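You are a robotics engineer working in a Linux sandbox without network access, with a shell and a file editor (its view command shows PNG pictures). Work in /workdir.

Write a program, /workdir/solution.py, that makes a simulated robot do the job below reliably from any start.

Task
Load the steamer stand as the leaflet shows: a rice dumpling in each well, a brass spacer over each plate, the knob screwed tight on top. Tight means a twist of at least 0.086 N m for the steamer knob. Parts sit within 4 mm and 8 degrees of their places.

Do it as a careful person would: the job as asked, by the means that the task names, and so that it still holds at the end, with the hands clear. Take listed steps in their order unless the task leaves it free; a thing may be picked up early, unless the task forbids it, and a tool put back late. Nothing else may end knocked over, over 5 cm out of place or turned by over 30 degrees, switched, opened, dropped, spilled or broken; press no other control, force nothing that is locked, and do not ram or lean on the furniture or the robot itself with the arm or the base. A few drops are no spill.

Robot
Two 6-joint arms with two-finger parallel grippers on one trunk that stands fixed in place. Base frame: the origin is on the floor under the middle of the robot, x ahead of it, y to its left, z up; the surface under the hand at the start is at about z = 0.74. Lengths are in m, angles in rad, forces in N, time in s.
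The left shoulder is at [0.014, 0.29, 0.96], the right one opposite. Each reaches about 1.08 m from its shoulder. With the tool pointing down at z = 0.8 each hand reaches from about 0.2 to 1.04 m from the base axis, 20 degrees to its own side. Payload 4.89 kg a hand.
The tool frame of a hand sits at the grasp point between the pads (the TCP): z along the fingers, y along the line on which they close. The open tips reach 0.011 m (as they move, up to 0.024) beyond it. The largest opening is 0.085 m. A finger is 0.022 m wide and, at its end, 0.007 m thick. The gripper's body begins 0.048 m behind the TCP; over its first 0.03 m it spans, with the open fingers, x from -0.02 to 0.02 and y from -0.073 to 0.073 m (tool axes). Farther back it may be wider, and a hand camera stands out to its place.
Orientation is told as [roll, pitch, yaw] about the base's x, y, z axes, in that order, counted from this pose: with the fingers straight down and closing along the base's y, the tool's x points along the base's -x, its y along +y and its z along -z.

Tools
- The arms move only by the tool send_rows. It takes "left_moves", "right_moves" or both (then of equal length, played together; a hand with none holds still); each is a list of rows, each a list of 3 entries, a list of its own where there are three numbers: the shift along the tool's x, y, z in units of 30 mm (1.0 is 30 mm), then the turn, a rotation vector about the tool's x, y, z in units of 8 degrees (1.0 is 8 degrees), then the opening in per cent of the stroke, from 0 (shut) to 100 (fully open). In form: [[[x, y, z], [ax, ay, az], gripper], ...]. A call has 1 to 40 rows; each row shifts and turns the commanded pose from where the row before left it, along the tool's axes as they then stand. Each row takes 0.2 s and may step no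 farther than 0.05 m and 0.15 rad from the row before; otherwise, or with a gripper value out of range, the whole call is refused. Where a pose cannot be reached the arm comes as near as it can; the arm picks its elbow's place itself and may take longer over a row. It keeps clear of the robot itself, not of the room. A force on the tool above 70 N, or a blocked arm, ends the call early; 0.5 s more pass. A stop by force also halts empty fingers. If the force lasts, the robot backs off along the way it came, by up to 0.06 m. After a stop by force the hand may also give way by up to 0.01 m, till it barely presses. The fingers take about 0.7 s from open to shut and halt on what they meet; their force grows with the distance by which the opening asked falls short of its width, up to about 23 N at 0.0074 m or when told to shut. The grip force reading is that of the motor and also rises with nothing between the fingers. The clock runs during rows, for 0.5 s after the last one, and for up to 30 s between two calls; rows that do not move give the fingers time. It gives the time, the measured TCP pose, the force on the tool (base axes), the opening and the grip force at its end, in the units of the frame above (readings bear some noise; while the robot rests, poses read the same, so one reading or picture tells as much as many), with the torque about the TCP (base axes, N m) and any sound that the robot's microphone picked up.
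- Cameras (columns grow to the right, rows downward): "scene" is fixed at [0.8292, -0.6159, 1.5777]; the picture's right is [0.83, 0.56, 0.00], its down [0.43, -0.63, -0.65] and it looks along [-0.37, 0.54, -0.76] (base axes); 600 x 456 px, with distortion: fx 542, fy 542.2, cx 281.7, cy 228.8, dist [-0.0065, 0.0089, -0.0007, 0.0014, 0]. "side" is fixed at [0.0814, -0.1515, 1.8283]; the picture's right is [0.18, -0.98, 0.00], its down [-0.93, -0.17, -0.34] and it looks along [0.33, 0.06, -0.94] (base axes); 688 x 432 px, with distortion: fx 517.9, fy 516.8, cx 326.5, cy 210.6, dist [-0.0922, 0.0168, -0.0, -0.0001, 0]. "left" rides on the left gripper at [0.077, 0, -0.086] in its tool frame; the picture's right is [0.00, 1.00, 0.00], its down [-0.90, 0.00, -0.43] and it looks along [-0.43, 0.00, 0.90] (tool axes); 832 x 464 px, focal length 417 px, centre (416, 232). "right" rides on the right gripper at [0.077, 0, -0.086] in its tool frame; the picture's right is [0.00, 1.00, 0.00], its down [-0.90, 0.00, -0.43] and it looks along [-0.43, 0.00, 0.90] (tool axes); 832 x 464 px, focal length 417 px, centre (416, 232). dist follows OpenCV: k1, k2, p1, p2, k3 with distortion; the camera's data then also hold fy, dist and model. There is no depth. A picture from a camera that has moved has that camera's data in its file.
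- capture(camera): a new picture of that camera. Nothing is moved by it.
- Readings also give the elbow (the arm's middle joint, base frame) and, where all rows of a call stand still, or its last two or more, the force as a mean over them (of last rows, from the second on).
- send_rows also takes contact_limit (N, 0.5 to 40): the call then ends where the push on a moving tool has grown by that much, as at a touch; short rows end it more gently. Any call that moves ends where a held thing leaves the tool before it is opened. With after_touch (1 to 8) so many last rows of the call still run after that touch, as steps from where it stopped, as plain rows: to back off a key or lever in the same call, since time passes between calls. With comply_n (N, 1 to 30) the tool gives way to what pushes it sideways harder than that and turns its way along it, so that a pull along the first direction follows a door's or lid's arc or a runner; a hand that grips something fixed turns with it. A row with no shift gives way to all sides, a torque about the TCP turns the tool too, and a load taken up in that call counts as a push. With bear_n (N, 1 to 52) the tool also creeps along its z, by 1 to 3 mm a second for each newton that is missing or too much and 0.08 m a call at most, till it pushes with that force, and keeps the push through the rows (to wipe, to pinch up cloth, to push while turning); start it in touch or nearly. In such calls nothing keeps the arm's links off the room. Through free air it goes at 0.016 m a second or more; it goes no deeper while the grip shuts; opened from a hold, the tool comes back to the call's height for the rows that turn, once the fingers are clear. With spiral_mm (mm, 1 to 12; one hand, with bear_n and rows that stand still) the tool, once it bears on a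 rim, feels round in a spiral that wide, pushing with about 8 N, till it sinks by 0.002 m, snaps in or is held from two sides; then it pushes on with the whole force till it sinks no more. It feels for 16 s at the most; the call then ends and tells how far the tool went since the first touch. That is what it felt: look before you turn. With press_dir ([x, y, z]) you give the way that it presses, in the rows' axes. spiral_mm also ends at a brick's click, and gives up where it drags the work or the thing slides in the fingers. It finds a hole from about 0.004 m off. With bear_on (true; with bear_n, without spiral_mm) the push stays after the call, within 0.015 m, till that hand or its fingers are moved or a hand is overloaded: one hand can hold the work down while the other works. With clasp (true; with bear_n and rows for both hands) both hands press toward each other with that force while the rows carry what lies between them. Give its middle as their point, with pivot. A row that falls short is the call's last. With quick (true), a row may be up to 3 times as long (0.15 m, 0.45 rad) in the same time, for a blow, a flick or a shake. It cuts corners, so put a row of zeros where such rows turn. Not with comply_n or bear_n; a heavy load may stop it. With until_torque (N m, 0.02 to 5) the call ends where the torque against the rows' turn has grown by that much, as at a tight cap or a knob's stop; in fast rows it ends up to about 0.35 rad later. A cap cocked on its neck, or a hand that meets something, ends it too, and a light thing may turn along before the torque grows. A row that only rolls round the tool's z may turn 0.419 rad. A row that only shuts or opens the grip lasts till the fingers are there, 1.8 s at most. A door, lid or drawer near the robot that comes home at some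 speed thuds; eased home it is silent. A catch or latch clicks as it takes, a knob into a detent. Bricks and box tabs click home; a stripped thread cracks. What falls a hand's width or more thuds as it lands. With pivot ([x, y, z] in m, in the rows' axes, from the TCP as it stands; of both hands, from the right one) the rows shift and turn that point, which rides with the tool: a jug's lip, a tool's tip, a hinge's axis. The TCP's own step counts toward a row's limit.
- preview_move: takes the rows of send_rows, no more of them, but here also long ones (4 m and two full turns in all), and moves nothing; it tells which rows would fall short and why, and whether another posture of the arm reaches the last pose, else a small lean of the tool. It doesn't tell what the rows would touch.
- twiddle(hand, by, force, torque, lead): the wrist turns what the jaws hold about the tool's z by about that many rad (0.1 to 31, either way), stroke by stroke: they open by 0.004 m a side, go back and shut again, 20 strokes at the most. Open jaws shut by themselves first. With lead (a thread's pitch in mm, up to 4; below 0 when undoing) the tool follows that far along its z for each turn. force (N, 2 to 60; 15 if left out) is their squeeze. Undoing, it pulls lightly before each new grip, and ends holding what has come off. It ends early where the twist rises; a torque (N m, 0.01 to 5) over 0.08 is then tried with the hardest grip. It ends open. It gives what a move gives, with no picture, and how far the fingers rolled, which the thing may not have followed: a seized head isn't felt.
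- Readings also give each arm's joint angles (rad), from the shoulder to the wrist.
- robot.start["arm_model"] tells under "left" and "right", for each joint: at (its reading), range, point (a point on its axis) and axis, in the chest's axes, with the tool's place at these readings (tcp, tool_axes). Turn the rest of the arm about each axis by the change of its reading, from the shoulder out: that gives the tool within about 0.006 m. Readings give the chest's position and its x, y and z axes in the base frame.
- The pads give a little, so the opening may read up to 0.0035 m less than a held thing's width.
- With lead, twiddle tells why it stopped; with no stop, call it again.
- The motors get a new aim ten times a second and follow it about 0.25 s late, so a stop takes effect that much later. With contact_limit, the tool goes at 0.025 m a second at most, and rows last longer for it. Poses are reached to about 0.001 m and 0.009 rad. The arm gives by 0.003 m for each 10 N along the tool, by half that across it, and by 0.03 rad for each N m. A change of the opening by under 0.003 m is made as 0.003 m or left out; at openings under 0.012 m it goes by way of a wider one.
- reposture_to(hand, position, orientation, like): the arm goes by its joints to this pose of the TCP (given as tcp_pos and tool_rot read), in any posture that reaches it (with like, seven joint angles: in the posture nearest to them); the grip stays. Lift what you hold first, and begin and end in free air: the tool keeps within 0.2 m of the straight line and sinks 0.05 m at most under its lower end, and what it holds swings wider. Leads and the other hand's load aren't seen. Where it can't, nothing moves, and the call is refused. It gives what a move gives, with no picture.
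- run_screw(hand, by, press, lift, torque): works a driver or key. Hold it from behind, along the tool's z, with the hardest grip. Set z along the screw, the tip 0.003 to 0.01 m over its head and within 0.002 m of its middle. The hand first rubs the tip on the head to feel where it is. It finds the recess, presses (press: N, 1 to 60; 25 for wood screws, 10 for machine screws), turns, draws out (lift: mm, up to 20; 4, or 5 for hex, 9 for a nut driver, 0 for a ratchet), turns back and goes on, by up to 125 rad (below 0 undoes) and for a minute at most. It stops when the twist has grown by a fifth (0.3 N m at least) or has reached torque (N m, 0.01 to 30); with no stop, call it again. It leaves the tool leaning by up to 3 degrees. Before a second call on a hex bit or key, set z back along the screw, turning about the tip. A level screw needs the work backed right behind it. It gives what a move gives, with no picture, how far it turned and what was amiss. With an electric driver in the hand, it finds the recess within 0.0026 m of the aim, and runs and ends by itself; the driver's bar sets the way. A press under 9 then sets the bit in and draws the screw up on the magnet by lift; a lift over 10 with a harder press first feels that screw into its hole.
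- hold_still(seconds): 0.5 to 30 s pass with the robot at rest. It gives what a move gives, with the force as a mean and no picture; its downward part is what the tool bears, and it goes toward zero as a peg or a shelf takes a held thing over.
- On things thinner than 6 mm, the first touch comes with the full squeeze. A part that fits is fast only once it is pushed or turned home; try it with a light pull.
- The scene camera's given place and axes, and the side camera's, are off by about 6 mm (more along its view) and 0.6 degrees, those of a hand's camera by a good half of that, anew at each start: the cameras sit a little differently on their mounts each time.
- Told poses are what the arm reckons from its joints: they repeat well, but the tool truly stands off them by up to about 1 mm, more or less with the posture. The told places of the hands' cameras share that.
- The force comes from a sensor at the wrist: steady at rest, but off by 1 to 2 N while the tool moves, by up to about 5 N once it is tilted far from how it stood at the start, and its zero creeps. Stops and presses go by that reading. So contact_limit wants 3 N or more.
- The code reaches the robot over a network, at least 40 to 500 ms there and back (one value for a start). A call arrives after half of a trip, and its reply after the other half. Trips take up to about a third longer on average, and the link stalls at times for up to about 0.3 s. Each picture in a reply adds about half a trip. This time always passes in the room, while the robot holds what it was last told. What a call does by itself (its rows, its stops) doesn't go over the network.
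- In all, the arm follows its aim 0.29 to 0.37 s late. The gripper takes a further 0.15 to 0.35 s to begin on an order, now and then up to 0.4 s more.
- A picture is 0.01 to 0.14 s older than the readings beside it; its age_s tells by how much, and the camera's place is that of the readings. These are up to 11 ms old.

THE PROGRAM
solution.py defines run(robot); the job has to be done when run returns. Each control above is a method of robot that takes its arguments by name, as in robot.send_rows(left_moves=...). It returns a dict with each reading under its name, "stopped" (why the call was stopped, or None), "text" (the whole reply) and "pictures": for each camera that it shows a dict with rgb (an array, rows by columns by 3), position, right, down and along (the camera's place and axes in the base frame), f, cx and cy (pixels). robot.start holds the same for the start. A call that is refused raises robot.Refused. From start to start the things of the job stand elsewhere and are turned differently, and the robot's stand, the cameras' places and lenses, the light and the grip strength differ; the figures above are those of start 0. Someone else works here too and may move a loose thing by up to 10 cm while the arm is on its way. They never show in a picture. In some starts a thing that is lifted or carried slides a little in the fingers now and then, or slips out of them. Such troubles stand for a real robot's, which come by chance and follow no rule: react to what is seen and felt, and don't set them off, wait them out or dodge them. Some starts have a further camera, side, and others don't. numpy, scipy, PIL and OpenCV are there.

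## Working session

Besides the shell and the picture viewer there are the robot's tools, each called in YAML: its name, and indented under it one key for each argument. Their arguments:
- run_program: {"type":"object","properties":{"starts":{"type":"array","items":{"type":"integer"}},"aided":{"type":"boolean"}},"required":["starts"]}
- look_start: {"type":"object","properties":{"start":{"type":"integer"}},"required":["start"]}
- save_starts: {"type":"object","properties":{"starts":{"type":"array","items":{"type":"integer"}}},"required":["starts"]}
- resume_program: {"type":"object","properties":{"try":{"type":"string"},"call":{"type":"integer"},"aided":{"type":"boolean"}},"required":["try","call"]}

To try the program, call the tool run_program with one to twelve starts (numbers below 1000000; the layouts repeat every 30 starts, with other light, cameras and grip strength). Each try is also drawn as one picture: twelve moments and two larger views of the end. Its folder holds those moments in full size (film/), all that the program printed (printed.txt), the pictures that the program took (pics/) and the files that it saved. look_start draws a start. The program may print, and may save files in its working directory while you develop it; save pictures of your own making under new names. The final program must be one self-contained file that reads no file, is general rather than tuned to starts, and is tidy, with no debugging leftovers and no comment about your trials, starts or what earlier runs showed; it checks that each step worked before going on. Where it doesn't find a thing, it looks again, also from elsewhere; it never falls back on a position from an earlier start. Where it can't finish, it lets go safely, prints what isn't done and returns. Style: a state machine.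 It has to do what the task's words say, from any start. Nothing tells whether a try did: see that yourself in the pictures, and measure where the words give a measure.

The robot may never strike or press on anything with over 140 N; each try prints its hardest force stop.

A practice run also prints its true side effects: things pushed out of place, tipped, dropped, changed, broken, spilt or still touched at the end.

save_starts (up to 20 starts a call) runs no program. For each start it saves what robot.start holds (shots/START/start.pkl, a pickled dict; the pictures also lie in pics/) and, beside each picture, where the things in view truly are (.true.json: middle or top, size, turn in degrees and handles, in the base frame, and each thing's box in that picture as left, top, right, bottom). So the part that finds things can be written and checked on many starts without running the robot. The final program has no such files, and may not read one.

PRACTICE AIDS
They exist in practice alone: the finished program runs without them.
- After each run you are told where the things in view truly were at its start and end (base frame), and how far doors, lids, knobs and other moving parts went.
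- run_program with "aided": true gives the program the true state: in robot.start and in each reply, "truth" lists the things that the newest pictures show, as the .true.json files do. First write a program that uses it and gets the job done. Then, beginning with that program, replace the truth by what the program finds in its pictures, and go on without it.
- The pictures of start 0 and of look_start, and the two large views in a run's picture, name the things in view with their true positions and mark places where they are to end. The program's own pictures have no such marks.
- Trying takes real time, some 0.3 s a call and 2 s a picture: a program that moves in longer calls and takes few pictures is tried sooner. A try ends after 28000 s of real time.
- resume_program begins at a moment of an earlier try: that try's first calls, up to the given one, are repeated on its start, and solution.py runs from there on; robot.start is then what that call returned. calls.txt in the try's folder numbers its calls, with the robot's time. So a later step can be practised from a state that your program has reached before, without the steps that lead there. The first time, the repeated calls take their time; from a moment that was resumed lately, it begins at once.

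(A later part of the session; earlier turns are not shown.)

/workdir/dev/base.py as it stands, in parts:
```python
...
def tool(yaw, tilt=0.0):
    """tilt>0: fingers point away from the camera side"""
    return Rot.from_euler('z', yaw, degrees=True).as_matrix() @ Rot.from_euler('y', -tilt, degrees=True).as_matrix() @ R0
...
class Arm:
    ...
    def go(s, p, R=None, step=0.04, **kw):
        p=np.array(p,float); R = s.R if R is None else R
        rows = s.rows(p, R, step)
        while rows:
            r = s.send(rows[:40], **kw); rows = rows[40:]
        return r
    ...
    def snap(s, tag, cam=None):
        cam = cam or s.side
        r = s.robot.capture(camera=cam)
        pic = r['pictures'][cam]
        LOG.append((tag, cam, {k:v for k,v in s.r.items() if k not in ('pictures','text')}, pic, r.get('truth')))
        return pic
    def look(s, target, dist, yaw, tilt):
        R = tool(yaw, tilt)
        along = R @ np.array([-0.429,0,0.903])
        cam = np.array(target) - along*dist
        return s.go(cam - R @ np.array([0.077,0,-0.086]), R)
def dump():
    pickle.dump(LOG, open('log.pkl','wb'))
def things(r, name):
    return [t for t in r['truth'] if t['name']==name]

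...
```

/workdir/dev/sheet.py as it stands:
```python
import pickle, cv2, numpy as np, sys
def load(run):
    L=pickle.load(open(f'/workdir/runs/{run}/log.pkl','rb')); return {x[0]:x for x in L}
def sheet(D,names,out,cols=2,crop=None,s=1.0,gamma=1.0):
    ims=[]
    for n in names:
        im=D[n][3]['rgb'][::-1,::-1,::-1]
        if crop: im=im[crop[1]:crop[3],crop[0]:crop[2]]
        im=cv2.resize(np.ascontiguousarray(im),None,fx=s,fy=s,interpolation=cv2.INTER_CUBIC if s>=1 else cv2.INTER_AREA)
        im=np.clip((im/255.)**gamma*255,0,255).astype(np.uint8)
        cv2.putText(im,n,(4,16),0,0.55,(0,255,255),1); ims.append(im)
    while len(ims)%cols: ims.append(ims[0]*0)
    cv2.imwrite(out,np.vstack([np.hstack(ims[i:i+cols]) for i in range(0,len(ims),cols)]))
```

resume_program:
  try: "005_start0"
  call: 285
  aided: true

```text
start 0: the program ran to its end; ended at 609 s after 29 calls; force stops 0; side effects: none; picture: runs/008_start0/film.png
truly, at the start (base frame, m): steamer stand middle [0.45, 0.025, 0.819], turned -78.0 degrees; steamer plate middle [0.38, 0.379, 0.762], turned -93.0 degrees; rice dumpling middle [0.393, -0.126, 0.761], turned -34.0 degrees; rice dumpling middle [0.423, -0.21, 0.761], turned 42.0 degrees; rice dumpling middle [0.42, -0.297, 0.761], turned 164.0 degrees; brass spacer middle [0.319, -0.126, 0.753], turned 49.0 degrees; steamer plate middle [0.372, 0.209, 0.762], turned -73.0 degrees; rice dumpling middle [0.476, -0.134, 0.761], turned 70.0 degrees; rice dumpling middle [0.513, -0.228, 0.761], turned -139.0 degrees; rice dumpling middle [0.489, -0.297, 0.761], turned 164.0 degrees; brass spacer middle [0.336, -0.209, 0.753], turned -153.0 degrees; steamer plate middle [0.538, 0.287, 0.762], turned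 -53.0 degrees; rice dumpling middle [0.558, -0.153, 0.761], turned 90.0 degrees; rice dumpling middle [0.581, -0.257, 0.761], turned -99.0 degrees; rice dumpling middle [0.557, -0.32, 0.761], turned 120.0 degrees; brass spacer middle [0.342, -0.249, 0.753], turned 90.0 degrees
truly, at the end (base frame, m): steamer stand middle [0.449, 0.025, 0.819], turned -81.0 degrees; steamer plate middle [0.45, 0.025, 0.812], turned -61.0 degrees; rice dumpling middle [0.488, 0.006, 0.772], turned -165.0 degrees; rice dumpling middle [0.446, 0.067, 0.772], turned 80.0 degrees; steamer plate middle [0.449, 0.025, 0.766], turned -113.0 degrees; rice dumpling middle [0.454, -0.018, 0.819], turned 169.0 degrees; rice dumpling middle [0.485, 0.047, 0.818], turned -102.0 degrees; rice dumpling middle [0.413, 0.044, 0.818], turned 138.0 degrees; steamer plate middle [0.45, 0.025, 0.858], turned 4.0 degrees; rice dumpling middle [0.488, 0.005, 0.864], turned 63.0 degrees; rice dumpling middle [0.446, 0.067, 0.864], turned -10.0 degrees; rice dumpling middle [0.415, 0.001, 0.864], turned 154.0 degrees; brass spacer middle [0.45, 0.025, 0.881], turned -5.0 degrees; steamer knob middle [0.449, 0.025, 0.904], turned -57.0 degrees; steamer plate board middle [0.458, 0.291, 0.744], turned -93.0 degrees; dumpling tray middle [0.45, -0.225, 0.746], turned -90.0 degrees
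 6.0, 0), ('spacer', [0.451, 0.026, 0.881], -3.0, 0), ('r knob', [0.451, 0.025, 0.907], -98.0, 0), (' board', [0.458, 0.291, 0.744], -93.0, 0)]
tw t=531.8 p=[0.4498, 0.0248, 0.9342] rot=[-0.023, 0.014, -1.101] F=[-0.4, -0.2, 0.3] T=[0.04, -0.05, 0.0] w=0.0435 gf=0.0 stop=None pics=[]
['time_s: 531.8', 'fingers rolled: 10.001', 'strokes: 5']
[(' stand', [0.449, 0.025, 0.819], -80.0, 0), (' plate', [0.45, 0.025, 0.812], -60.0, 0), (' plate', [0.45, 0.025, 0.766], -112.0, 0), (' plate', [0.45, 0.024, 0.858], 5.0, 0), ('spacer', [0.45, 0.025, 0.881], -4.0, 0), ('r knob', [0.449, 0.025, 0.905], 49.0, 0), (' board', [0.458, 0.291, 0.744], -93.0, 0)]
tw t=581.4 p=[0.4501, 0.0248, 0.9338] rot=[0.009, 0.024, 0.262] F=[-0.1, 0.0, 0.0] T=[0.0, 0.0, -0.01] w=0.0429 gf=0.0 stop=the twist at the wrist rose to the torque asked for pics=[]
['time_s: 581.4', 'fingers rolled: 7.47', 'strokes: 5', 'stopped: the twist at the wrist rose to the torque asked for']
[(' stand', [0.449, 0.025, 0.819], -81.0, 0), (' plate', [0.45, 0.025, 0.812], -61.0, 0), (' plate', [0.449, 0.025, 0.766], -113.0, 0), (' plate', [0.45, 0.025, 0.858], 4.0, 0), ('spacer', [0.45, 0.025, 0.881], -5.0, 0), ('r knob', [0.449, 0.025, 0.904], -54.0, 0), (' board', [0.458, 0.291, 0.744], -93.0, 0)]
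tw t=594.1 p=[0.4501, 0.0248, 0.934] rot=[0.009, 0.024, 0.262] F=[-0.4, -0.1, 0.2] T=[0.03, -0.05, -0.01] w=0.0429 gf=0.0 stop=the twist at the wrist rose to the torque asked for pics=[]
['time_s: 594.1', 'fingers rolled: 0.0', 'strokes: 2', 'stopped: the twist at the wrist rose to the torque asked for']
[(' stand', [0.449, 0.025, 0.819], -81.0, 0), (' plate', [0.45, 0.025, 0.812], -61.0, 0), (' plate', [0.449, 0.025, 0.766], -113.0, 0), (' plate', [0.45, 0.025, 0.858], 4.0, 0), ('spacer', [0.45, 0.025, 0.881], -5.0, 0), ('r knob', [0.449, 0.025, 0.904], -55.0, 0), (' board', [0.458, 0.291, 0.744], -93.0, 0)]
tw t=607.1 p=[0.4501, 0.0247, 0.9342] rot=[0.009, 0.026, 0.218] F=[-0.2, -0.1, 0.5] T=[0.03, -0.02, 0.0] w=0.0441 gf=0.0 stop=the twist at the wrist rose to the torque asked for pics=[]
['time_s: 607.1', 'fingers rolled: 0.0', 'strokes: 2', 'stopped: the twist at the wrist rose to the torque asked for']
[(' stand', [0.449, 0.025, 0.819], -81.0, 0), (' plate', [0.45, 0.025, 0.812], -61.0, 0), (' plate', [0.449, 0.025, 0.766], -113.0, 0), (' plate', [0.45, 0.025, 0.858], 4.0, 0), ('spacer', [0.45, 0.025, 0.881], -5.0, 0), ('r knob', [0.449, 0.025, 0.904], -57.0, 0), (' board', [0.458, 0.291, 0.744], -93.0, 0)]
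```

```bash
cd /workdir; head -11 runs/008_start0/printed.txt | cut -c1-330;  python3 - <<'E'
import sys; sys.path.insert(0,'dev')
from sheet import *
D=load('008_start0')
sheet(D,['k_4','k_5','k_6','k_70','k_73','k_8'],'view/a.png',3,(200,0,632,400),1.0,0.8)
print([x for x in D['k_8'][4] if x['name'] in('steamer knob','dumpling tray','steamer plate board')])
E
```

```text
up t=398.2 p=[0.3906, -0.1001, 0.9497] rot=[-0.003, 0.003, 1.569] F=[-0.3, 0.0, -0.3] T=[0.02, -0.05, -0.01] w=0.0288 gf=23.2 stop=None pics=[]
over t=402.2 p=[0.4505, 0.0252, 0.9442] rot=[-0.005, 0.0, 0.632] F=[-0.4, 0.1, 0.2] T=[-0.01, -0.05, 0.0] w=0.0285 gf=22.4 stop=None pics=[]
touch t=403.9 p=[0.4497, 0.0253, 0.9374] rot=[-0.004, -0.002, 0.627] F=[-0.7, -0.7, -0.1] T=[0.09, -0.07, 0.03] w=0.0285 gf=22.9 stop=stopped in row 4 (right hand): the force on the tool changed by as much as was asked; the commanded pose now lies on the row's line, as far along as the tool got pics=[]
[(' stand', [0.45, 0.026, 0.819], -79.0, 0), (' plate', [0.451, 0.026, 0.812], -58.0, 0), (' plate', [0.451, 0.026, 0.766], -110.0, 0), (' plate', [0.451, 0.025, 0.858], 7.0, 0), ('spacer', [0.451, 0.026, 0.881], -3.0, 0), ('r knob', [0.45, 0.026, 0.91], -32.0, 0), (' board', [0.458, 0.291, 0.744], -93.0, 0)]
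tw t=446.2 p=[0.4501, 0.0254, 0.9361] rot=[-0.004, 0.016, 0.047] F=[-0.4, -0.3, 0.5] T=[0.06, -0.04, -0.01] w=0.0429 gf=0.3 stop=None pics=[]
['time_s: 446.2', 'fingers rolled: 10.001', 'strokes: 5']
[(' stand', [0.451, 0.025, 0.819], -79.0, 0), (' plate', [0.451, 0.025, 0.812], -59.0, 0), (' plate', [0.451, 0.026, 0.766], -111.0, 0), (' plate', [0.451, 0.025, 0.858], 6.0, 0), ('spacer', [0.451, 0.026, 0.881], -3.0, 0), ('r knob', [0.451, 0.025, 0.908], 115.0, 0), (' board', [0.458, 0.291, 0.744], -93.0, 0)]
tw t=489.1 p=[0.4507, 0.0253, 0.9356] rot=[-0.016, 0.014, -0.532] F=[-0.5, -0.3, 0.5] T=[0.05, -0.07, -0.01] w=0.0429 gf=0.1 stop=None pics=[]
['time_s: 489.1', 'fingers rolled: 10.001', 'strokes: 5']
[(' stand', [0.451, 0.025, 0.819], -79.0, 0), (' plate', [0.451, 0.025, 0.812], -59.0, 0), (' plate', [0.451, 0.025, 0.766], -111.0, 0), (' plate', [0.451, 0.025, 0.858], 6.0, 0), ('spacer', [0.451, 0.026, 0.881], -3.0, 0), ('r knob', [0.451, 0.025, 0.907], -98.0, 0), (' board', [0.458, 0.291, 0.744], -93.0, 0)]
tw t=531.8 p=[0.4498, 0.0248, 0.9342] rot=[-0.023, 0.014, -1.101] F=[-0.4, -0.2, 0.3] T=[0.04, -0.05, 0.0] w=0.0435 gf=0.0 stop=None pics=[]
[{'name': 'steamer knob', 'centre': [0.449, 0.025, 0.904], 'size': [0.031, 0.031, 0.028], 'yaw': -57.0, 'tilt': 0, 'foot_top_z': [0.89, 0.918]}, {'name': 'steamer plate board', 'centre': [0.458, 0.291, 0.744], 'size': [0.33, 0.325, 0.008], 'yaw': -93.0, 'tilt': 0, 'foot_top_z': [0.74, 0.748]}]
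```

View /workdir/view/a.png

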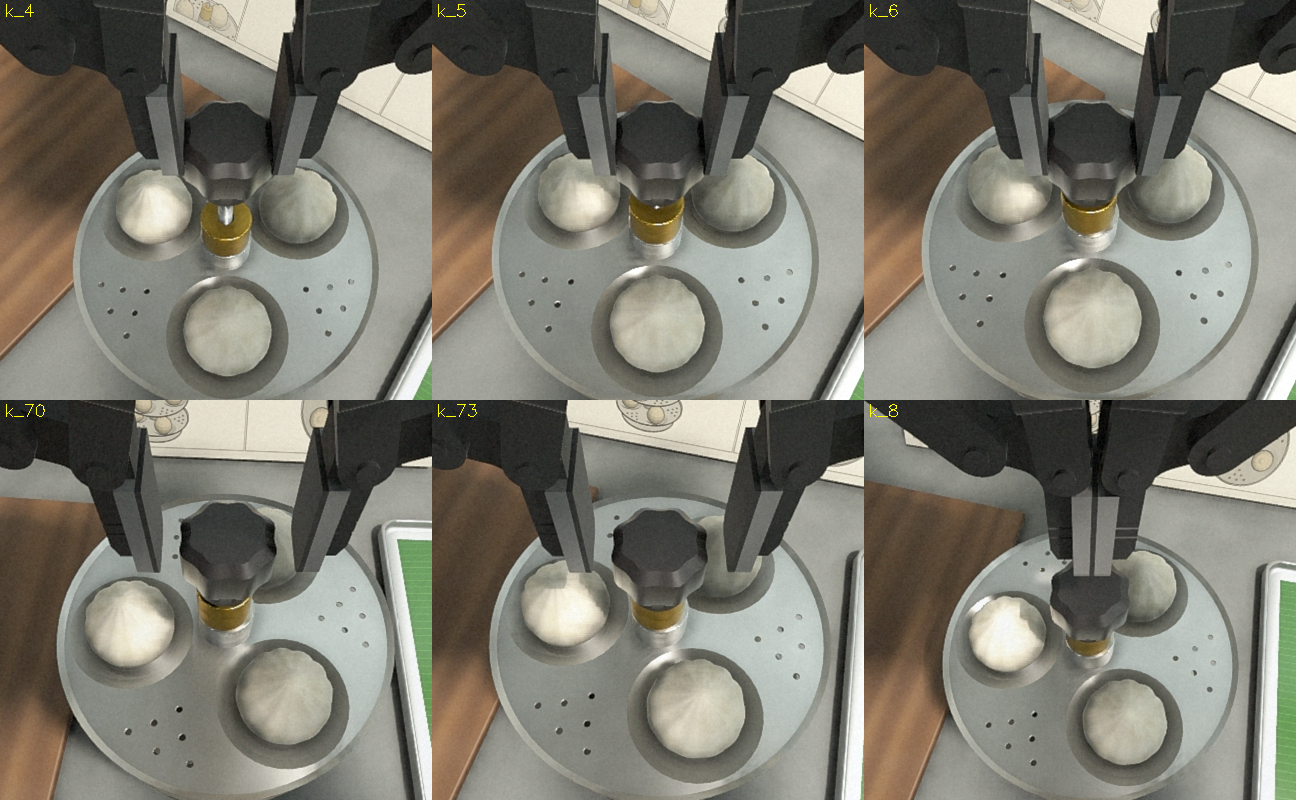

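```bash
cd /workdir
cat > dev/e5.py <<'E'
def fwd(yaw): return np.array([math.cos(math.radians(yaw)),math.sin(math.radians(yaw)),0])
Z=np.array([0,0,1.0])
def run(robot):
    L=Arm(robot,'left'); R=Arm(robot,'right')
    S=np.array(things(robot.start,'steamer stand')[0]['centre']); S[2]=0
    ds=np.array([t['centre'] for t in things(robot.start,'rice dumpling')]); sp=np.array([t['centre'] for t in things(robot.start,'brass spacer')])
    pl=np.array([t['centre'] for t in things(robot.start,'steamer plate')])
    T=ds.mean(0)-[0.045,0,0]; B=pl.mean(0)
    R.go([0.5,-0.3,1.12],tool(0,0)); L.go([0.5,0.3,1.12],tool(0,0))
    R.look(T,0.42,0,-20); R.snap('tray')
    L.look(B,0.42,0,-20); L.snap('board')
    P=pl[np.argmin(np.linalg.norm(pl[:,:2]-[0.5,0.25],axis=1))]
    az=math.degrees(math.atan2(P[1]-0.42,P[0]-0.06))
    for i,(dy,ti) in enumerate(((0,-20),(75,5),(-75,5),(-30,25))):
        L.look(P,0.24,az+dy,ti); L.snap(f'cal{i}'); print([k for k in L.r if 'reach' in k],end=' ')
    L.go([L.p[0],L.p[1],0.98])
    for i,s in enumerate((1,-1)):
        L.go(S-0.09*fwd(-50)+0.04*s*fwd(40)+Z*0.965,tool(-50,37)); L.snap(f'stand{i}')
    d=ds[0]; R.go([d[0],d[1],0.95],tool(20,0)); R.go([d[0],d[1],0.84]); R.snap('dump')
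    d=sp[0]; R.go([d[0]+0.02,d[1],0.86],tool(60,-5)); R.snap('spac')
    r=robot.preview_move(right_moves=[[[0,0,-2],[0,0,0],100],[[0,0,0],[0,0,20],100],[[0,-30,0],[0,0,0],100]]); print(r)
    r=robot.preview_move(right_moves=[[[0,0,-2],[0,0,0],100]]); print(r)
    dump()
E
cat dev/base.py dev/e5.py > solution.py
```

```text
(no output)
```

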